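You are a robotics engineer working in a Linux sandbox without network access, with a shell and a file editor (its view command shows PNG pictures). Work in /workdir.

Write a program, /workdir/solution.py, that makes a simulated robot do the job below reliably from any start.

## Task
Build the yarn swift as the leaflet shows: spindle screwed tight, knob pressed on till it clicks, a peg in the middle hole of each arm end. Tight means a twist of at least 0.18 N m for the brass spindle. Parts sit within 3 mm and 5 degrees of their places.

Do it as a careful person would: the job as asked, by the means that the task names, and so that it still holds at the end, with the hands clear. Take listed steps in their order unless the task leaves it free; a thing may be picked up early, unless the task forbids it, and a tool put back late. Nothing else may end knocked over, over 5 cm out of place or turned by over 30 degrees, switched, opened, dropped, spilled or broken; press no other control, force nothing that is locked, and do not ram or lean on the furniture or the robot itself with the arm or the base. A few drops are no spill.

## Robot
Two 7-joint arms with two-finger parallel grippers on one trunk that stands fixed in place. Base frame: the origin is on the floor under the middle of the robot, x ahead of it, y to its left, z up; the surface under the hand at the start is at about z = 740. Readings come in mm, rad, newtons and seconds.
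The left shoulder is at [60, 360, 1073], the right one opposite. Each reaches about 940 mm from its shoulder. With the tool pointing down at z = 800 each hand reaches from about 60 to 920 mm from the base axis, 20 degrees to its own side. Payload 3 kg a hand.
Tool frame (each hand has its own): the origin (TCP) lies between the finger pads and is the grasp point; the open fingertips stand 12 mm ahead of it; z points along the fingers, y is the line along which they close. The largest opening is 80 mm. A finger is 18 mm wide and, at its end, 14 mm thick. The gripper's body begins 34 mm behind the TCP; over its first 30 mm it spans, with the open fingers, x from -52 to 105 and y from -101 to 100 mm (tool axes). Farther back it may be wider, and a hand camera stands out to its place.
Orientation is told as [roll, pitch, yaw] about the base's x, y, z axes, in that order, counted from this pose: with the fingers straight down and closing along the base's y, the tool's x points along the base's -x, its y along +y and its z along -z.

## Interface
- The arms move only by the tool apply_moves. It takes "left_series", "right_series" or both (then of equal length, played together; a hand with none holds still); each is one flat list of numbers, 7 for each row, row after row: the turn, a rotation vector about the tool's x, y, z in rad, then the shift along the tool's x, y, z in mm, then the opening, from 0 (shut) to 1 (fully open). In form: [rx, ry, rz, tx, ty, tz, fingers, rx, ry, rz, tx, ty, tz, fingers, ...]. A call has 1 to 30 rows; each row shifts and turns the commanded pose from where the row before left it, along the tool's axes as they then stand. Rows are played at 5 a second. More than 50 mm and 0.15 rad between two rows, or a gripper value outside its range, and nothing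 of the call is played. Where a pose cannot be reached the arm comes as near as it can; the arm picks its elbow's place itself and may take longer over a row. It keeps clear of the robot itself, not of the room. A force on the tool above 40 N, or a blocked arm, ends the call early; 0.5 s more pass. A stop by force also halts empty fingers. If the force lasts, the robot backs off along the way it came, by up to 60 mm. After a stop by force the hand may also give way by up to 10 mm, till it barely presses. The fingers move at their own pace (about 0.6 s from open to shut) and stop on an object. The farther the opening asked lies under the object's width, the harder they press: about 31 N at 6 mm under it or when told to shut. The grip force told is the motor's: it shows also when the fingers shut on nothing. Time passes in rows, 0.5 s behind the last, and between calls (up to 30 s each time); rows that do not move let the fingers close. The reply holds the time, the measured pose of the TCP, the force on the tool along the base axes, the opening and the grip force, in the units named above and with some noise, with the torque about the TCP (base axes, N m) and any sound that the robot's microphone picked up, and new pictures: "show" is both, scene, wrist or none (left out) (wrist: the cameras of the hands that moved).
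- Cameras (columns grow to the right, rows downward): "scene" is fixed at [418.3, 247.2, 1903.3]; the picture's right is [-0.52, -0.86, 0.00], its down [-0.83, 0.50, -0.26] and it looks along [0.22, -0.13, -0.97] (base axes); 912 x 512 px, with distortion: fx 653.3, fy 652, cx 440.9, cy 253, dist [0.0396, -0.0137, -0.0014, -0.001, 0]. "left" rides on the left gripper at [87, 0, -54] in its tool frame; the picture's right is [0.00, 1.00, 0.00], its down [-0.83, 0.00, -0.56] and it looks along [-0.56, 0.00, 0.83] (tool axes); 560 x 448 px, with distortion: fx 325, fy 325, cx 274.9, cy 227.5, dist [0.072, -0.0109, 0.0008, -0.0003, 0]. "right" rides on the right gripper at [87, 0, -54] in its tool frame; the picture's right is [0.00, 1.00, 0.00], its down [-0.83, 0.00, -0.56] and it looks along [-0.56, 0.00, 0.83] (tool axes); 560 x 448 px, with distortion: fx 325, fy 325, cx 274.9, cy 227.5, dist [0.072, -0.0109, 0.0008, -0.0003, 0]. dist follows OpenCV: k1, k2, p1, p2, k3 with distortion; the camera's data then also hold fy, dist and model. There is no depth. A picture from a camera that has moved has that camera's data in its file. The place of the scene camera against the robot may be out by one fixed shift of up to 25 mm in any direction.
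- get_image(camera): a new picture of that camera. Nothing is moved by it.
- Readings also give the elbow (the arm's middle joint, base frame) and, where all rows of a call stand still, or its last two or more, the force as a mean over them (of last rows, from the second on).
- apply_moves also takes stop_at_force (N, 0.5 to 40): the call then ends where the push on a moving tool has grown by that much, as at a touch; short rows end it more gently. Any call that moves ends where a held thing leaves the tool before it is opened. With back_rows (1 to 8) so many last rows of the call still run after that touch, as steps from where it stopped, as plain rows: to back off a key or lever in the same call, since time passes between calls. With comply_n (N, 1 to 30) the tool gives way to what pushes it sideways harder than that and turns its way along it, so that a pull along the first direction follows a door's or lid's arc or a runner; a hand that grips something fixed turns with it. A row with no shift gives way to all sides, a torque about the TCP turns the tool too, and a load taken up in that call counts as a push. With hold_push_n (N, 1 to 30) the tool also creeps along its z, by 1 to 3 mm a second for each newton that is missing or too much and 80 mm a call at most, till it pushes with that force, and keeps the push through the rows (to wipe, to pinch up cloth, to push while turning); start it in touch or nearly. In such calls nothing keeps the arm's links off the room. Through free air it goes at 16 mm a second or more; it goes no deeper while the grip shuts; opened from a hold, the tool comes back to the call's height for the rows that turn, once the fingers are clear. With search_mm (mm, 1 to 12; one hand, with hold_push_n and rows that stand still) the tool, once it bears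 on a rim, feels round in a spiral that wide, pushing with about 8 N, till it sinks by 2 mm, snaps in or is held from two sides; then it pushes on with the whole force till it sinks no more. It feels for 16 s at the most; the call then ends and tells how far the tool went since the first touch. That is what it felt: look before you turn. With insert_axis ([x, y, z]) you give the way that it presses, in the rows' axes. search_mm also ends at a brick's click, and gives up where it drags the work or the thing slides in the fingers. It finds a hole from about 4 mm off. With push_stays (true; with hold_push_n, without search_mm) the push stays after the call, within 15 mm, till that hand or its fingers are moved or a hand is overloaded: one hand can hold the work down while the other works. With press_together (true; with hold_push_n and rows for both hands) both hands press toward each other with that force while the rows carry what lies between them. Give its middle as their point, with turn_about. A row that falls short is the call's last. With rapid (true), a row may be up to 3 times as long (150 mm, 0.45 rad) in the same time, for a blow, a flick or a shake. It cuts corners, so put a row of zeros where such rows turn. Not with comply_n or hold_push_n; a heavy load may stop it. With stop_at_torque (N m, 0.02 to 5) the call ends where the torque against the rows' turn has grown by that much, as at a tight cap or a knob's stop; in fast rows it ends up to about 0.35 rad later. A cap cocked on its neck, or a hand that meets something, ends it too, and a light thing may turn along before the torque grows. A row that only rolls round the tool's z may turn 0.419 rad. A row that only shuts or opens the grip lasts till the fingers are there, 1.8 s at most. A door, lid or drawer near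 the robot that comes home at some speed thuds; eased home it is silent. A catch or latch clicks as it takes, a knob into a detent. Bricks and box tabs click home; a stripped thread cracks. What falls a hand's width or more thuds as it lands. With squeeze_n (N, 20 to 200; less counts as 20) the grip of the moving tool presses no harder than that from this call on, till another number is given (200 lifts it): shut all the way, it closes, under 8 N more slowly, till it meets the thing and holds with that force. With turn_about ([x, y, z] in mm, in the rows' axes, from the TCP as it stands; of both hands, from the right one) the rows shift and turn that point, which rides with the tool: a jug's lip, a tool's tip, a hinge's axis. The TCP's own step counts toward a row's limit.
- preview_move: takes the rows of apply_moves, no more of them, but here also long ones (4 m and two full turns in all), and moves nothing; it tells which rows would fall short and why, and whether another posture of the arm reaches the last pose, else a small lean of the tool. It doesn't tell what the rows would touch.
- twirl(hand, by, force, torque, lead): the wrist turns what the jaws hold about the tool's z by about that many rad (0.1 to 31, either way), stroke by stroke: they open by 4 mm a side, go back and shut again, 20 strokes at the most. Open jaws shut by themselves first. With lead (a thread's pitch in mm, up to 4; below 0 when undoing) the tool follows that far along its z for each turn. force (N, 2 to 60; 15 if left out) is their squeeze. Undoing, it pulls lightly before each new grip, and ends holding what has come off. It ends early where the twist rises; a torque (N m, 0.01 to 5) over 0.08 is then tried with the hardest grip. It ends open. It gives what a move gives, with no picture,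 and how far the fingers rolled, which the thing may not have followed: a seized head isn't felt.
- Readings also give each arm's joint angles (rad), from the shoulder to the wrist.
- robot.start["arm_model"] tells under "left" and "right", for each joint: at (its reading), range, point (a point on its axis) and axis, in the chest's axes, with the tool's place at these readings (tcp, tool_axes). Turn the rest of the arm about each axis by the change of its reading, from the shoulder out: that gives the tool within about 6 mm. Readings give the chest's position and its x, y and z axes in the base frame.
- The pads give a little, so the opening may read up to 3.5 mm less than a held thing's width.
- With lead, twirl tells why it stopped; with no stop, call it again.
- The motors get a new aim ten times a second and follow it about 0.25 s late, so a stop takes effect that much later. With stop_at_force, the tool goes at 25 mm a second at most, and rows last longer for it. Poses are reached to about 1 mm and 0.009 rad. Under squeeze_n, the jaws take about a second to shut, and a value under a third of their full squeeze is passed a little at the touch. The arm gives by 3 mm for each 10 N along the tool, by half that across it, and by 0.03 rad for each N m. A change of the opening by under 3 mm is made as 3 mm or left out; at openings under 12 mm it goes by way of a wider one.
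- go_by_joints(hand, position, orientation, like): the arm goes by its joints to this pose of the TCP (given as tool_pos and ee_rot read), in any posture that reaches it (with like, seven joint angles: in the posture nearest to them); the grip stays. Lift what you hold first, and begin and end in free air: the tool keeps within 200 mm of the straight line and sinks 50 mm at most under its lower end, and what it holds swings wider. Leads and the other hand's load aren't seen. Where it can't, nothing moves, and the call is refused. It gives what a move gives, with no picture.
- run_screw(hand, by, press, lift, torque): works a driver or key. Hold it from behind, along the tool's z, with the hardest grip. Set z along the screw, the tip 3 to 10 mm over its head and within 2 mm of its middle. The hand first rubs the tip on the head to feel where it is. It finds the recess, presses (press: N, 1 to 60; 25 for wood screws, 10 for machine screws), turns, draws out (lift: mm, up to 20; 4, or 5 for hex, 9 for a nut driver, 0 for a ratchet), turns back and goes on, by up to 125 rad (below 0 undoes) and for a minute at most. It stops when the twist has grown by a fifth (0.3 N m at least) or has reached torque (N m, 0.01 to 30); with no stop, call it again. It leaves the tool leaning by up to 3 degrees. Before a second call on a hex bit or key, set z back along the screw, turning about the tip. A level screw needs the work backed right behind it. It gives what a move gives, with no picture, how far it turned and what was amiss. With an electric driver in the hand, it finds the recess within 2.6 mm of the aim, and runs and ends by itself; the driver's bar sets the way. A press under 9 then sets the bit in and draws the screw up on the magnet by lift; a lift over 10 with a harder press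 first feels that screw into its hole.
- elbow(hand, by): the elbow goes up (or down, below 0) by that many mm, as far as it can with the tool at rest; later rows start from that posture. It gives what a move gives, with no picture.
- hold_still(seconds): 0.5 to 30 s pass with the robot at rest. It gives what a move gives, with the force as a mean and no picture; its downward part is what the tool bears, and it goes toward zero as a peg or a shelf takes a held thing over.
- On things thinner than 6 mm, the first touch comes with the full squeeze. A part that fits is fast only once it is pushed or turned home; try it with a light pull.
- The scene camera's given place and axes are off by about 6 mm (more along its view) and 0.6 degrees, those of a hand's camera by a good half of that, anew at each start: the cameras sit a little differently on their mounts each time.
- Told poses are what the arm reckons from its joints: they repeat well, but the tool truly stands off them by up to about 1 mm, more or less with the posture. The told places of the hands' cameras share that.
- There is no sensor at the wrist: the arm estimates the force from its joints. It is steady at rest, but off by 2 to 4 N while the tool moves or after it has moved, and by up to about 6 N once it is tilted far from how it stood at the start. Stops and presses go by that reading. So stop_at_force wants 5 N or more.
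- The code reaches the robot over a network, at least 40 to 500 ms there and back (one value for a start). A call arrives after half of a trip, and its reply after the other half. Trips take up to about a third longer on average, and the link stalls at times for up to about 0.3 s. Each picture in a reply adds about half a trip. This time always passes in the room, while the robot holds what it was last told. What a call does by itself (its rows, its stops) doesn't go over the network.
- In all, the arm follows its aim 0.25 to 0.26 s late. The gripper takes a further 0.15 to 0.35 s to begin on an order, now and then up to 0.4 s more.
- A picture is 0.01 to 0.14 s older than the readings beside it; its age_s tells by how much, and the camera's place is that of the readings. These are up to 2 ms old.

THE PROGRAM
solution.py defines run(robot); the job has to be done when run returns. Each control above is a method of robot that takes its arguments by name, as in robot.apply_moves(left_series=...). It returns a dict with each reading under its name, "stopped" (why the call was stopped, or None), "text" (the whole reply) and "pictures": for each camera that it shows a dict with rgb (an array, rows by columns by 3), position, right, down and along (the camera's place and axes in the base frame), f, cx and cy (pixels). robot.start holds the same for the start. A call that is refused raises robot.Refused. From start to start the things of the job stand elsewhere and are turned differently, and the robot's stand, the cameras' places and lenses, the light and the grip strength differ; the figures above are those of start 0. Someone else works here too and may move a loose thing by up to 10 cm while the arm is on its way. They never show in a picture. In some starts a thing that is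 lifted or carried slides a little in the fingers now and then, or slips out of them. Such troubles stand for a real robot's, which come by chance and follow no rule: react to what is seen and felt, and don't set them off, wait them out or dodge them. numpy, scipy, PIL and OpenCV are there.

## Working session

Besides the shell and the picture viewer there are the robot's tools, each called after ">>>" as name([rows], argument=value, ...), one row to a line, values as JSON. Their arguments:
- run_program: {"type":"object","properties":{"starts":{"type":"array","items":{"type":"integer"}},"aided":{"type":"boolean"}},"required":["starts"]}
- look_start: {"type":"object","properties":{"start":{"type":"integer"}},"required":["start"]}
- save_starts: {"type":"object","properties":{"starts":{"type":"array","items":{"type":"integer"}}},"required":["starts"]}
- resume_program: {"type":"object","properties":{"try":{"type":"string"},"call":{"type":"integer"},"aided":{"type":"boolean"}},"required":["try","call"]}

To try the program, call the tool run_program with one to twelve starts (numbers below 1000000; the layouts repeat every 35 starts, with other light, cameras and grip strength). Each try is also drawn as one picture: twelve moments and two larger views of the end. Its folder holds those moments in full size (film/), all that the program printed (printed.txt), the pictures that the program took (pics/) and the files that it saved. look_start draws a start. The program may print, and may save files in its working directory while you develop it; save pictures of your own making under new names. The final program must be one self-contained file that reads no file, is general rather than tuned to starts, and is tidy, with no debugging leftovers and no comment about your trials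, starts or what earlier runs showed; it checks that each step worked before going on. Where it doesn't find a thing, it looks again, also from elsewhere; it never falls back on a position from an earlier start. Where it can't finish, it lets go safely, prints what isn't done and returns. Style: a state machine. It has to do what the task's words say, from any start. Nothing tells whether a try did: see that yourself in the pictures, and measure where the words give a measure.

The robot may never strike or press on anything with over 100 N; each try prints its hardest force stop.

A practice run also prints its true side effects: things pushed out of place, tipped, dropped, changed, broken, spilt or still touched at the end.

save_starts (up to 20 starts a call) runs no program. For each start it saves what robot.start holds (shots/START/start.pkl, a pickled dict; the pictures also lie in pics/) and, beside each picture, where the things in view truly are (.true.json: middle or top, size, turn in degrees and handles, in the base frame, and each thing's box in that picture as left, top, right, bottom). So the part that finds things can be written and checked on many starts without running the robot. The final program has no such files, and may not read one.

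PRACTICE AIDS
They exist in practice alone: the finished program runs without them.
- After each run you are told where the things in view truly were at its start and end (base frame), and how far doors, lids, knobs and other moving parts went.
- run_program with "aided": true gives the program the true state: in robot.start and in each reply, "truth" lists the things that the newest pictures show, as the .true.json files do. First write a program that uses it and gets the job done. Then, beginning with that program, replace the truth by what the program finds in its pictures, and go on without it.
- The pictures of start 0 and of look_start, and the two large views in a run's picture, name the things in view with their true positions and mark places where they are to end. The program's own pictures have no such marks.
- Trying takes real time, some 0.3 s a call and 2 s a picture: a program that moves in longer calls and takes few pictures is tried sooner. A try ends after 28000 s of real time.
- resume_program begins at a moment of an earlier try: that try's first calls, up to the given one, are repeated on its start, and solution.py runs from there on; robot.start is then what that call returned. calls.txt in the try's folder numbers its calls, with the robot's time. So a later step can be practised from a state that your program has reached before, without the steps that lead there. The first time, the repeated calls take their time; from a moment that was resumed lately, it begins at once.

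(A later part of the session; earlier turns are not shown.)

```bash
cd /workdir && cat src/20_vision.py src/25_finding.py
```

```text
# ---------------------------------------------------------------- pictures

class Thing:
    """A shape at a pose, which is None while it is not found; on is the thing that it sits in."""

    def __init__(self, name, shape, at=None):
        self.name, self.shape, self.at, self.on = name, shape, at, None
        self.last_seen, self.held = np.array([700.0, 0.0, 740.0]), False

    def lose(self):
        self.last_seen, self.at, self.on, self.held = self.at[:3, 3], None, None, False


def finger(side):
    shank = ((8, -7), (16, -7), (27, -26), (10, -26), (10, -36), (27, -36))
    return Shape(PLASTIC, [box((-9.5, 9.5), (0, side * 9), (-7, 12), RUBBER),
                           box((-9.5, 9.5), (side * 9, side * 14.5), (-7, 12), PLASTIC),
                           Solid([(x, side * y, z) for x in (-11, 11) for y, z in shank], PLASTIC)])


FINGERS = {side: finger(side) for side in (1, -1)}


def fingers_at(tool, width):
    return [Thing("finger", shape, tool @ shift(y=side * width / 2)) for side, shape in FINGERS.items()]


class Camera:
    """What is learnt about a hand camera: how it sits on its mount, and the table's tint."""

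    def __init__(self):
        self.mount = np.eye(4)
        self.table_tint = np.zeros(3, np.float32)

    def learn_tint(self, views):
        """The table is the coolest of the colours that fill much of the pictures."""
        tints = np.vstack([view.raw_tint()[:view.height * 2 // 3:3, ::3].reshape(-1, 3) for view in views if view.camera is self])
        warmth = tints[:, 0] + tints[:, 1]
        self.table_tint = np.median(tints[warmth < np.percentile(warmth, 20) + 0.1], axis=0)


class View:
    """One picture, with the place of its camera; hand lists the fingers and what they held."""

    def __init__(self, picture, camera, hand):
        self.camera, self.hand = camera, hand
        self.rgb = picture["rgb"].astype(np.float32)
        self.height, self.width = self.rgb.shape[:2]
        self.focal = np.array([picture["f"], picture.get("fy", picture["f"])])
        self.centre = np.array([picture["cx"], picture["cy"]])
        self.lens = np.array(picture.get("dist", np.zeros(5)), float)
        axes = np.array([picture["right"], picture["down"], picture["along"]]).T
        self.told = pose(picture["position"], Rotation.from_matrix(axes).as_rotvec())
        self.jitter = np.eye(4)

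    def raw_tint(self):
        logs = np.log(cv2.GaussianBlur(self.rgb, (0, 0), 0.7) + 8)
        return np.dstack([logs[..., 0] - logs[..., 1], logs[..., 1] - logs[..., 2], logs.mean(2)])

    @cached_property
    def tint(self):
        """Each pixel's tint against that of the bare table."""
        tint = self.raw_tint() - self.camera.table_tint
        bare = abs(tint[..., :2]).max(2) < 0.06
        if bare.mean() > 0.05:
            tint[..., 2] -= np.median(tint[..., 2][bare])
        return tint

    @property
    def at(self):
        return self.told @ self.camera.mount @ self.jitter

    def imagined(self, told, hand):
        """The same camera at another place, to work out what it would show."""
        other = copy.copy(self)
        other.told, other.hand, other.jitter = told, hand, np.eye(4)
        return other

    def pixels(self, points):
        """Pixels of base-frame points; those out of the lens's range land far outside."""
        seen = carry(inverse(self.at), points)
        x, y = seen[..., 0] / np.maximum(seen[..., 2], 1), seen[..., 1] / np.maximum(seen[..., 2], 1)
        k1, k2, p1, p2, k3 = self.lens
        r2 = np.minimum(x * x + y * y, 1.6)
        gain = 1 + r2 * (k1 + r2 * (k2 + r2 * k3))
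        bent = np.stack([x * gain + 2 * p1 * x * y + p2 * (r2 + 2 * x * x),
                         y * gain + 2 * p2 * x * y + p1 * (r2 + 2 * y * y)], -1)
        return np.where(seen[..., 2:] > 1, np.clip(bent, -9, 9), 9) * self.focal + self.centre

    def rays(self, pixels):
        matrix = np.array([[self.focal[0], 0, self.centre[0]], [0, self.focal[1], self.centre[1]], [0, 0, 1]])
        plain = cv2.undistortPoints(np.array(pixels, float).reshape(-1, 1, 2), matrix, self.lens)[:, 0]
        return unit(np.c_[plain, np.ones(len(plain))] @ self.at[:3, :3].T)

    def on_level(self, pixels, z):
        rays, eye = self.rays(pixels), self.at[:3, 3]
        return eye + rays * ((z - eye[2]) / np.minimum(rays[:, 2], -1e-3))[:, None]

    def shows(self, pixels, margin=0):
        return ((pixels > margin) & (pixels < np.array([self.width, self.height]) - 1 - margin)).all(-1)

    def first_met(self, rays, things):
        """Depth and stuff of the nearest thing along each ray."""
        depth, stuff = np.full(len(rays), np.inf), np.full(len(rays), TABLE)
        for thing in (*things, *self.hand):
            back = inverse(thing.at)
            own_depth, own_stuff = thing.shape.depth_along(carry(back, self.at[:3, 3]), rays @ back[:3, :3].T)
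            nearer = own_depth < depth
            depth[nearer], stuff[nearer] = own_depth[nearer], own_stuff[nearer]
        return depth, stuff

    def sees(self, points, things):
        lines = points - self.at[:3, 3]
        return self.shows(self.pixels(points), 10) & (self.first_met(unit(lines), things)[0] > np.linalg.norm(lines, axis=1))

    def cover(self, things):
        """A mask of the pixels that the things and the fingers hide, with a small rim."""
        pixels = np.stack(np.meshgrid(np.arange(1.5, self.width, 4), np.arange(1.5, self.height, 4)), -1)
        hidden = np.isfinite(self.first_met(self.rays(pixels), things)[0]).reshape(pixels.shape[:2])
        hidden = cv2.resize(hidden.astype(np.uint8), (self.width, self.height), interpolation=cv2.INTER_NEAREST)
        return cv2.dilate(hidden, np.ones((7, 7), np.uint8)) > 0

    def likeness(self, stuff):
        """From -1 to 1, how much each pixel looks like the stuff."""
        red, yellow, shade = np.moveaxis(self.tint, 2, 0)
        warmth, redness = red + yellow, red - 0.75 * yellow
        if stuff == TABLE:
            return np.clip((0.15 - abs(warmth)) / 0.05, -1, 1)
        if stuff == YARN:
            return np.clip((-0.25 - red) / 0.1, -1, 1)
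        if stuff == PAPER:
            return np.clip((warmth - 0.11) / 0.05, -1, 1)
        own = {BEECH: (shade + 0.5) / 0.2, WALNUT: (-0.2 - shade) / 0.2,
               RED: (redness - 0.05) / 0.1, BRASS: (-0.05 - redness) / 0.1}[stuff]
        return np.minimum(np.clip((warmth - 0.22) / 0.1, -1, 1), np.clip(own, -0.4, 1))


def sample(image, pixels):
    pixels = np.asarray(pixels, np.float32)
    return cv2.remap(image, pixels[..., 0], pixels[..., 1], cv2.INTER_LINEAR, borderMode=cv2.BORDER_REPLICATE)


class Edges:
    """The edge points of one thing that one view should show, and where within reach it has them."""

    def __init__(self, view, thing, scene, reach=0):
        self.view, self.thing = view, thing
        rows = thing.shape.outline(carry(inverse(thing.at), view.at[:3, 3]))
        places = carry(thing.at, rows[:, :3])
        pixels = view.pixels(places)
        keep = view.shows(pixels, reach + 4)
        rows, places, pixels = rows[keep], places[keep], pixels[keep]
        along = unit(view.pixels(carry(thing.at, rows[:, :3] + 0.1 * rows[:, 3:6])) - pixels)
        outward = np.where(rows[:, 13:] >= 0, rows[:, 9:12], rows[:, 6:9] + rows[:, 9:12])
        outward = view.pixels(carry(thing.at, rows[:, :3] + 0.1 * outward)) - pixels
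        across = along[:, ::-1] * (1, -1)
        across *= np.where((across * outward).sum(1, keepdims=True) < 0, -1, 1)
        inside, outside = rows[:, 12].astype(int), rows[:, 13].astype(int)
        keep = np.zeros(len(rows), bool)
        if len(rows):
            probes = pixels + across * np.array([0, -2.5, 1.5, 4])[:, None, None]
            depth, stuff = view.first_met(view.rays(probes), scene)
            depth, stuff = depth.reshape(4, -1), stuff.reshape(4, -1)
            distance = np.linalg.norm(places - view.at[:3, 3], axis=1)
            bounding = (stuff[1] == inside) & (stuff[2] == stuff[3]) & (stuff[2] != inside) & (depth[2] > distance - 8)
            keep = (depth[0] > distance - 2) & np.where(outside >= 0, abs(depth - distance).max(0) < 10, bounding)
            outside = np.where(outside >= 0, outside, stuff[2])
        self.shaded = (thing.at[2, :3] @ rows[keep, 6:9].T < -0.9) | (thing.at[2, :3] @ rows[keep, 9:12].T < -0.9)
        self.local, self.across = rows[keep, :3], across[keep]
        self.pixels, self.found = pixels[keep], np.zeros(keep.sum(), bool)
        if keep.any() and reach:
            self.search(along[keep], inside[keep], outside[keep], reach)

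    def search(self, along, inside, outside, reach):
        """Takes the step of the expected tint across each edge point, then centres on it."""
        offsets = np.arange(-reach - 1.5, reach + 1.51, 0.5)
        tints = self.across_edge(self.view.tint, self.pixels, offsets, along) * (1, 1, 0.3)
        steps = tints[:, 6:] - tints[:, :-6]
        expected = (TINTS[outside] - TINTS[inside]) * (1, 1, 0.3)
        size = np.linalg.norm(expected, axis=1)
        strength = (steps * unit(expected)[:, None]).sum(2)
        shiny = (np.isin(inside, METALS) | np.isin(outside, METALS)) & (size < 0.7)
        strength[shiny] = np.maximum(strength[shiny], 0.8 * np.linalg.norm(steps[shiny], axis=2))
        offsets = offsets[3:-3]
        best = (strength * np.exp(-0.4 * (offsets / reach) ** 2)).argmax(1)
        self.found = strength[np.arange(len(best)), best] > np.where(inside == BORE, 0.04, np.maximum(0.2 * size, 0.05))
        self.found &= (best > 0) & (best < len(offsets) - 1)
        self.pixels = self.pixels + self.across * offsets[best, None]
        offsets = np.arange(-2, 2.01, 0.5)
        for _ in range(2):
            colours = self.across_edge(self.view.rgb, self.pixels, offsets, along)
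            change, beyond = colours[:, -1:] - colours[:, :1], unit(colours[:, -1:])
            change -= (self.shaded & (inside != WALNUT))[:, None, None] * beyond * (change * beyond).sum(2, keepdims=True)
            slopes = (np.diff(colours, axis=1) * unit(change)).sum(2)
            weights = np.maximum(slopes, 0) ** 2 + 1e-9
            self.pixels = self.pixels + self.across * (weights @ (offsets[1:] - 0.25) / weights.sum(1))[:, None]

    def across_edge(self, image, pixels, offsets, along):
        line = pixels[:, None] + self.across[:, None] * offsets[:, None]
        return sum(sample(image, line + side * along[:, None]) for side in (-0.8, 0, 0.8)) / 3

    def misses(self):
        return ((self.pixels - self.view.pixels(carry(self.thing.at, self.local))) * self.across).sum(1)

    def agreeing(self):
        distances = np.linalg.norm(carry(self.thing.at, self.local) - self.view.at[:3, 3], axis=1)
        tolerance = np.clip(0.6 * self.view.focal[0] / distances, 1, 2)
        return self.found & (abs(self.misses()) < tolerance + self.shaded)

    def slopes(self, frame):
        """How each point moves across its edge when it is shifted and turned in frame's axes."""
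        camera = self.view.at
        places = carry(self.thing.at, self.local)
        seen = carry(inverse(camera), places)
        pull = self.across * self.view.focal / seen[:, 2:]
        pull = np.c_[pull, -(pull * seen[:, :2]).sum(1) / seen[:, 2]] @ camera[:3, :3].T @ frame[:3, :3]
        return np.c_[pull, np.cross(carry(inverse(frame), places), pull)]


class Freedom:
    """Lets a fit shift and turn things together in the axes of a frame, each way by its spread."""

    def __init__(self, things, spread, frame):
        self.things, self.spread, self.frame = things, np.array(spread, float), frame
        self.moved = np.zeros(6)

    def slopes(self, edges):
        return edges.slopes(self.frame) if edges.thing in self.things else None

    def move(self, step):
        motion = self.frame @ pose(step[:3], step[3:]) @ inverse(self.frame)
        for thing in self.things:
            thing.at = motion @ thing.at
        self.frame = shift(*self.frame[:3, :3] @ step[:3]) @ self.frame


class MountFreedom(Freedom):
    """Lets a fit change how a camera sits on its hand."""

    def __init__(self, camera):
        super().__init__((), (3, 3, 3, 0.01, 0.01, 0.01), None)
        self.camera = camera
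        self.moved = np.r_[camera.mount[:3, 3], turn_of(camera.mount)]

    def slopes(self, edges):
        return -edges.slopes(edges.view.at) if edges.view.camera is self.camera else None

    def move(self, step):
        self.camera.mount = self.camera.mount @ pose(step[:3], step[3:])


class JitterFreedom(Freedom):
    """Lets a fit allow for the arm's own error at one picture."""

    def __init__(self, view):
        super().__init__((), (0.3, 0.3, 0.3, 0.0007, 0.0007, 0.0007), None)
        self.view = view
        self.moved = np.r_[view.jitter[:3, 3], turn_of(view.jitter)]

    def slopes(self, edges):
        return -edges.slopes(self.view.at) if edges.view is self.view else None

    def move(self, step):
        self.view.jitter = self.view.jitter @ pose(step[:3], step[3:])


def sliding(*things):
    """The freedom of things that stand or lie on the table."""
    return Freedom(things, (30, 30, 0, 0, 0, 0.3), shift(*things[0].at[:3, 3]))


def fit(views, things, freedoms, scene, reaches=(8, 4, 2.5, 2)):
    """Moves what is free until the things' edges match the views; returns the last edges."""
    spread = np.concatenate([freedom.spread for freedom in freedoms])
    for reach in reaches:
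        all_edges = [Edges(view, thing, scene, reach) for view in views for thing in things]
        all_edges = [edges for edges in all_edges if len(edges.found)]
        for tolerance in np.geomspace(reach, reach / 4, 4):
            normal = np.eye(len(spread))
            pull = -np.concatenate([freedom.moved for freedom in freedoms]) / np.maximum(spread, 1e-9) * (spread > 0)
            for edges in all_edges:
                blocks = [(i, freedom.slopes(edges)) for i, freedom in enumerate(freedoms)]
                blocks = [(i, slopes) for i, slopes in blocks if slopes is not None]
                if blocks:
                    columns = np.concatenate([np.arange(6) + 6 * i for i, _ in blocks])
                    slopes = np.hstack([slopes for _, slopes in blocks]) * spread[columns]
                    misses = edges.misses()
                    weights = edges.found * np.where(edges.shaded, 0.2, 1) / (1 + (misses / tolerance) ** 2) ** 1.5
                    normal[np.ix_(columns, columns)] += slopes.T @ (slopes * weights[:, None])
                    pull[columns] += slopes.T @ (misses * weights)
            steps = (np.linalg.solve(normal, pull) * spread).reshape(-1, 6)
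            for freedom, step in zip(freedoms, steps):
                freedom.move(step)
                freedom.moved = freedom.moved + step
    return all_edges


def agreement(all_edges, *things, within=np.inf):
    """The share of the things' expected edge points that the views bear out, and their number."""
    flags = [edges.agreeing()[abs(edges.local[:, 0]) < within] for edges in all_edges if edges.thing in things]
    count = sum(map(len, flags))
    return sum(flag.sum() for flag in flags) / (count + 5), count


def support(all_edges, frame=np.eye(4)):
    """The share of the edge points that bear a pose out, the way in frame's x and y where it is least."""
    expected, agreeing = 2 * np.eye(2), np.zeros((2, 2))
    for edges in all_edges:
        ways = unit(edges.slopes(frame)[:, :2])
        expected += ways.T @ ways
        agreeing += ways.T @ (ways * edges.agreeing()[:, None])
    return np.linalg.eigvals(np.linalg.solve(expected, agreeing)).real.min()


def vagueness(all_edges, point):
    """How far off, per pixel of error, the edge points could leave a point that moves with them."""
    slopes = np.vstack([edges.slopes(shift(*point))[~edges.shaded][:, (0, 1, 5)] for edges in all_edges])
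    return math.sqrt(np.linalg.eigvalsh(np.linalg.inv(slopes.T @ slopes + np.diag([0.01, 0.01, 100]))[:2, :2]).max())

# ---------------------------------------------------------------- finding things on the table

CELL = 3.0
PLAN = np.stack(np.meshgrid(np.arange(300, 1200, CELL), np.arange(-900, 900, CELL), [0.0], indexing="ij"), -1)[:, :, 0]


def plan_view(views, covers, stuff, level):
    """From -1 to 1, how much each cell of a level plane looks like the stuff; 0 where unseen."""
    total, count = np.zeros(PLAN.shape[:2], np.float32), np.zeros(PLAN.shape[:2], np.float32)
    for view, cover in zip(views, covers):
        pixels = cv2.resize(view.pixels(PLAN[2::5, 2::5] + level * UP), PLAN.shape[1::-1])
        seen = view.shows(pixels) & (sample(cover.astype(np.float32), pixels) < 0.5)
        total += seen * sample(view.likeness(stuff), pixels)
        count += seen
    return total / (count + 0.3)


def peaks(evidence, length, width, count):
    """The best places (x, y, yaw) for a rectangle that is filled, and bare around."""
    reach = int((math.hypot(length, width) / 2 + 14) / CELL)
    x, y = np.mgrid[-reach:reach + 1, -reach:reach + 1] * CELL
    best, best_yaw = np.full(evidence.shape, -np.inf, np.float32), np.zeros(evidence.shape, np.float32)
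    for yaw in np.linspace(0, PI, int(length / 7) if length > 1.3 * width else 1, endpoint=False):
        beyond = np.maximum(abs(x * math.cos(yaw) + y * math.sin(yaw)) - length / 2,
                            abs(y * math.cos(yaw) - x * math.sin(yaw)) - width / 2)
        inside, rim = beyond < 0, (beyond > 4) & (beyond < 14)
        filled, ringed = (cv2.filter2D(evidence, -1, mask / mask.sum(), borderType=cv2.BORDER_CONSTANT)
                          for mask in (inside, rim))
        score = np.minimum(filled - 0.6 * ringed, 4 * filled)
        best_yaw[score > best] = yaw
        best = np.maximum(best, score)
    found = []
    while len(found) < count and best.max() > 0.3:
        cell = np.unravel_index(best.argmax(), best.shape)
        found.append((*PLAN[cell][:2], best_yaw[cell]))
        near = abs(carry(inverse(flat(*PLAN[cell], best_yaw[cell])), PLAN))
        best[(near[..., 0] < 0.7 * length) & (near[..., 1] < 0.7 * width)] = -1
    return found


class Table:
    """The table top: its height, and how far each cell lies inside its edge."""

    def __init__(self, z):
        self.z = z
        self.inset = np.zeros(PLAN.shape[:2], np.float32)
        self.left, self.right = 900.0, -900.0

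    def trace(self, views):
        bare = plan_view(views, [view.cover(()) for view in views], TABLE, self.z) > 0.2
        bare = cv2.morphologyEx(bare.astype(np.uint8), cv2.MORPH_OPEN, np.ones((9, 9), np.uint8))
        outline = max(cv2.findContours(bare, cv2.RETR_EXTERNAL, cv2.CHAIN_APPROX_SIMPLE)[0], key=cv2.contourArea)
        top = cv2.fillConvexPoly(np.zeros_like(bare), cv2.convexHull(outline), 1)
        self.inset = cv2.distanceTransform(np.pad(top, 1), cv2.DIST_L2, 3)[1:-1, 1:-1] * CELL
        self.right, self.left = np.percentile(PLAN[top > 0][:, 1], (0.5, 99.5))

    def spots(self):
        """Points spread over the top."""
        spots = PLAN[60::70, 30::75].reshape(-1, 3) + self.z * UP
        return list(spots[self.inset_at(spots) > 0])

    def inset_at(self, points):
        cells = np.round((np.asarray(points)[..., :2] - PLAN[0, 0, :2]) / CELL).astype(int)
        cells = np.clip(cells, 0, np.array(self.inset.shape) - 1)
        return self.inset[cells[..., 0], cells[..., 1]]


def best_views(views, thing, scene, count):
    """The views that show the most of a thing's edges at the largest size."""
    sizes = [len(Edges(view, thing, [*scene, thing]).found) / np.linalg.norm(view.at[:3, 3] - thing.at[:3, 3])
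             for view in views]
    return [views[i] for i in np.argsort(sizes)[::-1][:count] if sizes[i] > 0]


def filling(views, thing, scene):
    """From -1 to 1, how much the pixels inside a thing's outline look like its stuff."""
    values = [np.zeros(3)]
    for view in views:
        pixels = view.pixels(carry(thing.at, thing.shape.core))
        pixels = pixels[view.shows(pixels, 2)]
        if len(pixels):
            rays = view.rays(pixels)
            depth, stuff = view.first_met(rays, [thing])
            pixels = pixels[(stuff == thing.shape.stuff) & (depth < view.first_met(rays, scene)[0])]
        if len(pixels):
            values.append(sample(view.likeness(thing.shape.stuff), pixels[None])[0])
    return np.concatenate(values).mean()


def try_pose(views, shape, at, scene, reaches=(8, 4, 2)):
    """Fits a shape from a guessed pose; returns how well it matches, and the fitted pose."""
    trial = Thing("trial", shape, at)
    all_edges = fit(views, [trial], [sliding(trial)], [*scene, trial], reaches)
    share = agreement(all_edges, trial)[0]
    if isinstance(shape, Bar):
        share *= 0.4 + 0.6 * agreement(all_edges, trial, within=22)[0]
    return share * np.clip(0.5 + filling(views, trial, scene), 0, 1), trial.at


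def search(views, shape, scene, table, rests):
    """Looks for a shape anywhere on the table; returns matches as (score, pose), best first."""
    covers = [view.cover(scene) for view in views]
    matches = []
    for rest, length, width, height, spins in rests:
        evidence = plan_view(views, covers, shape.stuff, table.z + height / 2)
        for x, y, yaw in peaks(np.where(table.inset > 0, evidence, -0.5), length, width, 3):
            guesses = [flat(x, y, table.z, yaw + 2 * PI * i / spins) @ rest for i in range(spins)]
            chosen = best_views(views, Thing("trial", shape, guesses[0]), scene, 4)
            matches += [try_pose(chosen, shape, guess, scene) for guess in guesses if chosen]
    return sorted(matches, key=lambda match: -match[0])


def pin_contrast(views, at, scene):
    """How clearly a rod shows where the outer half of the spindle's long pin would be."""
    contrasts = []
    for view in views:
        line = carry(at, np.outer(np.arange(50, 61, 1.0), UP))
        across = unit(np.cross(at[:3, 2], line[0] - view.at[:3, 3]))
        offsets = np.arange(-7, 7.1, 0.5)
        points = line[:, None] + offsets[:, None] * across
        pixels = view.pixels(points)
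        distance = np.linalg.norm(line[0] - view.at[:3, 3])
        if view.shows(pixels, 2).all() and (view.first_met(view.rays(pixels[::5, ::4]), scene)[0] > distance).all():
            profile = np.median(sample(view.tint, pixels), axis=0)
            ends = profile[:4].mean(0), profile[-4:].mean(0)
            beyond = np.maximum(profile - np.maximum(*ends), np.minimum(*ends) - profile).clip(0)
            contrasts.append(np.linalg.norm(beyond[abs(offsets) < 3.5] * (3, 3, 1), axis=1).mean())
    return np.mean(contrasts) if contrasts else None
```

```bash
cd /workdir && cat src/30_reach.py src/35_plan.py src/40_arm.py
```

```text
# ---------------------------------------------------------------- reach and clearance

UPPER_ARM_LENGTH, FOREARM_LENGTH, FOREARM_KINK = 326.6, 392.8, 0.212
WRIST_BEHIND, WRIST_ASIDE = 207.0, 88.0


class Posture:
    """How an arm with its elbow up stands for each of a stack of tool poses."""

    def __init__(self, arm, tools):
        tools = np.asarray(tools).reshape(-1, 4, 4)
        fingers = tools[:, :3, 2]
        flange = tools[:, :3, 3] - WRIST_BEHIND * fingers
        self.wrist = flange
        for _ in range(3):
            line = self.wrist - arm.shoulder
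            self.stretch = np.linalg.norm(line, axis=1)
            opposite = (FOREARM_LENGTH ** 2 + self.stretch ** 2 - UPPER_ARM_LENGTH ** 2) / (2 * FOREARM_LENGTH * self.stretch)
            dip = (np.arccos(np.clip(opposite, -1, 1)) + FOREARM_KINK - np.arcsin(line[:, 2] / self.stretch))[:, None]
            outward = unit(line * (1, 1, 0))
            self.forearm = np.cos(dip) * outward - np.sin(dip) * UP
            aside = unit((self.forearm * fingers).sum(1, keepdims=True) * fingers - self.forearm)
            self.wrist = flange + WRIST_ASIDE * aside
        self.bend = (fingers * (-np.sin(dip) * outward - np.cos(dip) * UP)).sum(1)
        roll = -np.arctan2((aside * tools[:, :3, 1]).sum(1), (aside * tools[:, :3, 0]).sum(1))
        middle = arm.roll_range.mean()
        self.roll = middle + wrap(roll - middle)
        self.roll_left = np.ptp(arm.roll_range) / 2 - abs(self.roll - middle)

    def possible(self):
        """Whether work can be done there, with some reach to spare for corrections."""
        return (self.stretch < 717.5) & (self.stretch > 250) & (self.bend > 0.08) & (self.roll_left > 0.2)

    def passable(self):
        return (self.stretch < 721) & (self.stretch > 240) & (self.bend > 0.01) & (self.roll_left > 0.06)

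    def strain(self):
        return (np.clip(self.stretch - 685, 0, None) / 20 + np.clip(0.7 - self.roll_left, 0, None) * 3
                + np.clip(0.35 - self.bend, 0, None) * 5)


GRIPPER = Shape(PLASTIC, [box((-25, 25), (-104, 104), (-103, -31), PLASTIC),
                          box((-55, -20), (-19, 19), (-79, -41), PLASTIC),
                          box((20, 116), (-19, 19), (-84, -44), PLASTIC),
                          Solid(np.r_[52 * circle(12) - 100 * UP, 52 * circle(12) - 295 * UP], PLASTIC)])


class Obstacles:
    """Points on everything that a hand, and what it holds, has to keep clear of."""

    def __init__(self, things, table):
        self.points = np.vstack([carry(thing.at, thing.shape.skin) for thing in things])
        self.table = table

    def clearance(self, things, within=12.0, floating=()):
        """The least gap from the things to the obstacles, the walls and the table."""
        least = within
        for thing in things:
            corners = carry(thing.at, thing.shape.corners)
            low, high = corners.min(0), corners.max(0)
            least = min(least, low[1] - self.table.right + 5, self.table.left - high[1] + 5)
            if thing not in floating:
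                least = min(least, low[2] - self.table.z)
            near = self.points[((self.points > low - within) & (self.points < high + within)).all(1)]
            if len(near) and least > -2:
                least = min(least, thing.shape.gap_to(carry(inverse(thing.at), near), within).min())
        return least

    def clear_of_arm(self, arm, tool):
        """Whether the wrist and the forearm keep well away."""
        posture = Posture(arm, tool)
        middles = posture.wrist - np.outer((0, 70, 140), posture.forearm)
        tall = self.points[self.points[:, 2] > middles[:, 2].min() - 85]
        across = -np.sign(arm.shoulder[1]) * tool[1, 3]
        return (across < 220 and middles[0, 2] > self.table.z + 85 and middles[:, 1].min() > self.table.right + 65
                and middles[:, 1].max() < self.table.left - 65
                and not (np.linalg.norm(tall[:, None] - middles, axis=2) < 85).any())

    def room(self, arm, tool, width):
        """The widest gap beside each pad that a hand has at a grasp (0: none), and a cost of crowding."""
        body = self.clearance([Thing("gripper", GRIPPER, tool)])
        if body > 1 and self.clear_of_arm(arm, tool):
            for gap, margin, cost in ((10, 5, 0), (6, 3, 0.7), (3.5, 1.5, 2.5), (2, 0.7, 6)):
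                fingers = fingers_at(tool, width + 2 * gap)
                if lowest(fingers) < self.table.z + 1.5:
                    break
                if self.clearance(fingers, margin + 1, fingers) > margin:
                    return gap, cost + (12 - body) / 3
        return 0, np.inf


def gripper_at(tool, opening):
    return [Thing("gripper", GRIPPER, tool), *fingers_at(tool, opening)]


def lowest(things):
    return min(carry(thing.at, thing.shape.corners)[:, 2].min() for thing in things)

# ---------------------------------------------------------------- planning grasps

# One way for an arm to have a part in its fingers at some place; gap is the room beside each pad.
Hold = namedtuple("Hold", "cost arm grasp tool gap")
STAGING_COST = 7.0


def holds(arms, shape, at, obstacles, keys=None):
    """The best hold on a shape at a pose for each pair of arm and grasp that has one."""
    found = {}
    for arm in arms:
        grasps = [grasp for grasp in shape.grasps if keys is None or (arm, grasp) in keys]
        if not grasps:
            continue
        tools = at @ shape.spins[None] @ np.array([grasp.tool for grasp in grasps])[:, None]
        posture = Posture(arm, tools)
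        usable = posture.possible().reshape(tools.shape[:2]) & (tools[..., 2, 2] < 0.05) & (abs(tools[..., 2, 1]) < 0.1)
        strain = (posture.strain() + 0.25 * abs(posture.roll)).reshape(usable.shape) + 1 + tools[..., 2, 2]
        for grasp, own_tools, own_usable, own_strain in zip(grasps, tools, usable, strain):
            best = None
            for i in sorted(np.flatnonzero(own_usable), key=own_strain.__getitem__):
                cost = grasp.cost + own_strain[i]
                if best and best.cost <= cost:
                    break
                gap, crowding = obstacles.room(arm, own_tools[i], grasp.width)
                if gap and (not best or cost + crowding < best.cost):
                    best = Hold(cost + crowding, arm, grasp, own_tools[i], gap)
            if best:
                found[arm, grasp] = best
    return found


def best_pair(first, second):
    """The cheapest two holds, one from each place, with the same arm and grasp."""
    pairs = [(hold.cost + second[key].cost - hold.grasp.cost, hold, second[key])
             for key, hold in first.items() if key in second]
    return min(pairs, key=lambda pair: pair[0], default=(np.inf, None, None))


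def open_spots(arms, obstacles, reach, count):
    """Bare spots on the table that the arms reach easily, the roomiest first and well spread."""
    spots = PLAN[::8, ::8].reshape(-1, 3) + obstacles.table.z * UP
    distances = np.array([np.linalg.norm((spots - arm.shoulder)[:, :2], axis=1) for arm in arms])
    keep = (distances.min(0) < 720) & (obstacles.table.inset_at(spots) > 60)
    spots, distances = spots[keep], distances[:, keep]
    room = np.minimum(cKDTree(obstacles.points[:, :2]).query(spots[:, :2])[0], obstacles.table.inset_at(spots))
    merit = np.minimum(room, reach + 60) - 0.15 * np.clip(distances - 680, 0, 200).sum(0)
    chosen = []
    for spot in spots[np.argsort(-merit)]:
        if len(chosen) < count and all(np.linalg.norm(spot - other) > 60 for other in chosen):
            chosen.append(spot)
    return chosen


def stages(arms, shape, obstacles):
    """Poses on the table at which a part may be put down to be gripped anew."""
    for spot in open_spots(arms, obstacles, np.linalg.norm(shape.corners, axis=1).max(), 14):
        for rest in shape.rests[:2]:
            turns = 1 if isinstance(shape, Turned) and tilt_of(rest.at) < 0.1 else 8
            for yaw in np.arange(turns) * (PI if isinstance(shape, Bar) else 2 * PI) / turns:
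                part = Thing("staged", shape, flat(*spot, yaw) @ rest.at)
                on_table = obstacles.table.inset_at(carry(part.at, shape.corners)).min() > 20
                if on_table and obstacles.clearance([part], floating=[part]) > 10:
                    yield part.at


def plan_carry(arms, thing, goal, obstacles, reserved, held=None):
    """The first carry on a part's way to its goal: hold at the start, hold at the end, end pose.

    Where no grasp serves at both places, the part goes by way of one or two stages on the table,
    which keep clear of what is reserved as well.  A part in a hand starts from that hold.
    """
    shape = thing.shape
    at_start = {(held.arm, held.grasp): held} if held else holds(arms, shape, thing.at, obstacles)
    firm = {(arm, grasp) for arm in arms for grasp in shape.grasps if grasp.firm}
    at_goal = holds(arms, shape, goal, obstacles, firm)
    if not at_start or not at_goal:
        return None
    cost, pick, place = best_pair(at_start, at_goal)
    best = cost, pick, place, goal
    floor = min(hold.cost for hold in at_start.values()) + min(hold.cost for hold in at_goal.values()) + STAGING_COST
    halfway = []
    for stage in stages(arms, shape, reserved):
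        if best[0] < floor + 2 + len(halfway) / 15:
            break
        at_stage = holds(arms, shape, stage, obstacles, {*at_start, *at_goal})
        cost, pick, place = best_pair(at_start, at_stage)
        halfway.append((cost, pick, place, stage))
        cost += best_pair(at_stage, at_goal)[0] + STAGING_COST
        if cost < best[0]:
            best = cost, pick, place, stage
    if not np.isfinite(best[0]):
        changed = [way for way in halfway if abs(way[3][2, 2] - thing.at[2, 2]) > 0.5 and way[1]]
        best = min(changed or halfway, key=lambda way: way[0], default=best)
    return best[1:] if np.isfinite(best[0]) else None


def choose_site(arms, foot, others, table, former):
    """The pose of the lower foot at which the swift has the most room and both arms reach it."""
    points = np.vstack([carry(thing.at, thing.shape.skin) for thing in others])
    low = cKDTree(points[:, :2])
    tall = cKDTree(points[points[:, 2] > table.z + 45][:, :2])
    here = [(*foot.at[:2, 3], yaw_of(foot.at))]
    sites = np.array(here + list(itertools.product(range(440, 760, 15), range(-300, 300, 15), np.arange(12) * PI / 12)))
    middles = sites[:, :2]
    spokes = sites[:, 2, None] + np.arange(4) * PI / 2
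    spokes = np.stack([np.cos(spokes), np.sin(spokes)], -1)
    feet = middles[:, None, None] + spokes[:, :, None] * np.array([0, 30, 60, 85, 100])[:, None]
    holes = middles[:, None] + 110 * spokes
    room = low.query(feet, distance_upper_bound=120)[0].min((1, 2)) - 23
    reach = [np.linalg.norm(middles - arm.shoulder[:2], axis=1) for arm in arms]
    peg_reach = np.linalg.norm(holes - arms[-1].shoulder[:2], axis=2).max(1)
    cost = (np.clip(50 - room, 0, None) / 10 + (room < 8) * 100
            + np.clip(290 - tall.query(middles)[0], 0, None) / 15
            + np.clip(80 - table.inset_at(holes).min(1), 0, None) / 10 + (table.inset_at(holes).min(1) < 12) * 100
            + sum(np.clip(distance - 710, 0, None) for distance in reach) / 15
            + np.clip(peg_reach - 750, 0, None) / 10)
    cost[0] -= 2 if former is None else 6
    x, y, yaw = sites[cost.argmin()]
    return flat(x, y, table.z, yaw)


# ---------------------------------------------------------------- one arm

FULL_OPENING = 80.0
GIVE = 0.35  # mm that the arm yields for each newton


class Arm:
    """One arm: its latest readings, its camera, the part that it holds, and its plain moves."""

    def __init__(self, robot, name):
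        self.robot, self.name, self.camera = robot, name, Camera()
        model = robot.start["arm_model"][name]
        self.shoulder = np.add(model["point"][0], robot.start["chest position"])
        self.roll_range = np.sort(np.sign(np.dot(model["axis"][6], model["tool_axes"][2])) * np.array(model["range"][6]))
        self.load = self.in_hand = self.hold = None
        self.opening, self.clicks = FULL_OPENING, 0
        self.read(robot.start)
        self.first_view = self.view_in(robot.start)
        self.eye = inverse(self.tool) @ self.first_view.told

    def read(self, reply):
        turn = Rotation.from_euler("xyz", reply[self.name + "_ee_rot"]).as_rotvec()
        self.tool = pose(reply[self.name + "_tool_pos"], turn) @ DOWN
        self.width = reply[self.name + "_gripper_width"]
        self.force = np.array(reply[self.name + "_contact_force"])
        self.moment = np.array(reply[self.name + "_moment"])
        self.joints = np.array(reply[self.name + "_joint angles"])
        self.clicks += bool(re.search("heard:.*(snap|click)", reply["text"]))
        if self.load:
            self.load.at = self.tool @ self.in_hand
        return reply["stopped"]

    def view_in(self, reply):
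        return View(reply["pictures"][self.name], self.camera, fingers_at(self.tool, self.width))

    def picture(self):
        return self.view_in(self.robot.get_image(camera=self.name))

    def view_from(self, tool):
        return self.first_view.imagined(tool @ self.eye, self.hand_at(tool)[1:])

    def hand_at(self, tool):
        """The hand and its load, with the tool at a pose."""
        hand = gripper_at(tool, max(self.width, self.opening))
        return hand + [Thing("load", self.load.shape, tool @ self.in_hand)] if self.load else hand

    def sweep(self, start, end, stride=40.0):
        """Poses from start to end; the roll goes the way round that the last joint allows."""
        rolls = Posture(self, [start, end]).roll
        swing = unit(np.cross(start[:3, 2], end[:3, 2])) * math.acos(np.clip(start[:3, 2] @ end[:3, 2], -1, 1))
        line = end[:3, 3] - start[:3, 3]
        for count in itertools.count(int(np.linalg.norm(line) / stride) + 1):
            shares = np.arange(1, count + 1) / count
            tools = np.array([shift(*start[:3, 3] + share * line) @ pose(turn=share * swing) @ shift(*-start[:3, 3]) @ start
                              for share in shares])
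            lacking = np.interp(shares, (0, 1), rolls) - Posture(self, tools).roll
            tools = [tool @ about("z", angle) for tool, angle in zip(tools, lacking)]
            if count > 90 or max(apart(a, b)[1] for a, b in zip([start, *tools], tools)) < 0.13:
                return tools

    def play(self, tools, **options):
        """Takes the tool through the poses; returns why it was stopped, if it was."""
        steps = [inverse(a) @ b for a, b in zip([self.tool, *tools], tools)]
        rows = [[*turn_of(step), *step[:3, 3], self.opening / FULL_OPENING] for step in steps]
        for first in range(0, len(rows), 30):
            options[self.name + "_series"] = np.ravel(rows[first:first + 30]).tolist()
            stopped = self.read(self.robot.apply_moves(**options))
            if self.load and self.width < self.hold.grasp.width - 6:
                part, self.load = self.load, None
                part.lose()
                raise Trouble(f"the {part.name} slipped out of the fingers")
            if stopped:
                return stopped
        return None

    def follow(self, tools):
        """A move through free air that has to arrive."""
        stopped = self.play([*tools, tools[-1]])
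        if stopped or apart(self.tool, tools[-1])[0] > 6:
            raise Trouble(f"the {self.name} hand did not get through: {stopped or 'out of reach'}")

    def move(self, goal):
        self.follow(self.sweep(self.tool, goal))

    def untwist(self):
        """Trades the upper arm's twist for a turn of the shoulder; the tool stays where it is."""
        self.read(self.robot.elbow(hand=self.name, by=200))
        like = self.joints * (1, 0, 0, 1, 1, 1, 1) + np.eye(7)[0] * self.joints[2]
        angles = Rotation.from_matrix((self.tool @ inverse(DOWN))[:3, :3]).as_euler("xyz")
        self.read(self.robot.go_by_joints(hand=self.name, position=self.tool[:3, 3].tolist(),
                                          orientation=angles.tolist(), like=like.tolist()))

    def settle(self, goal, tip):
        """Small moves until the point of the tool that belongs at tip is there."""
        point = carry(inverse(goal), tip)
        for _ in range(3):
            miss, askew = tip - carry(self.tool, point), apart(self.tool, goal)[1] > 0.01
            if np.linalg.norm(miss[:2]) < 0.3 and not askew:
                break
            self.move(goal if askew else shift(*miss) @ self.tool)

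    def feel(self, goal, force, stride=5.0):
        """A slow move that ends at a touch; returns whether it did."""
        return bool(self.play(self.sweep(self.tool, goal, stride), stop_at_force=force))

    def press(self, force, rows, **options):
        """Presses straight down, however the tool leans."""
        self.play([self.tool] * rows, hold_push_n=force, insert_axis=(-self.tool[2, :3]).tolist(), **options)

    def ease_off(self):
        """Takes back what the arm has given under its push."""
        if self.force[2] > 6:
            self.play([shift(z=GIVE * self.force[2]) @ self.tool])

    def roll(self, angle, stride, lead=0.0, **options):
        """Turns about the tool's z and advances by lead for each rad."""
        angles = np.linspace(0, angle, math.ceil(abs(angle) / stride - 1e-6) + 1)[1:]
        if self.play([self.tool @ pose((0, 0, lead * a), (0, 0, a)) for a in angles], **options):
            raise Trouble(f"the {self.name} hand was stopped in its turn")

    def grip(self, part, width):
        self.set_opening(0)
        if not width - 5 < self.width < width + 3.5:
            raise Trouble(f"the fingers missed the {part.name}")

    def set_opening(self, opening, **options):
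        self.opening = min(opening, FULL_OPENING)
        self.play([self.tool], **options)

    def take(self, part, hold):
        self.load, self.in_hand, self.hold = part, inverse(self.tool) @ part.at, hold
        part.on, part.held = None, True

    def release(self, gap):
        if self.load:
            self.load.held, self.load = False, None
        self.set_opening(self.width + 2 * gap)
```

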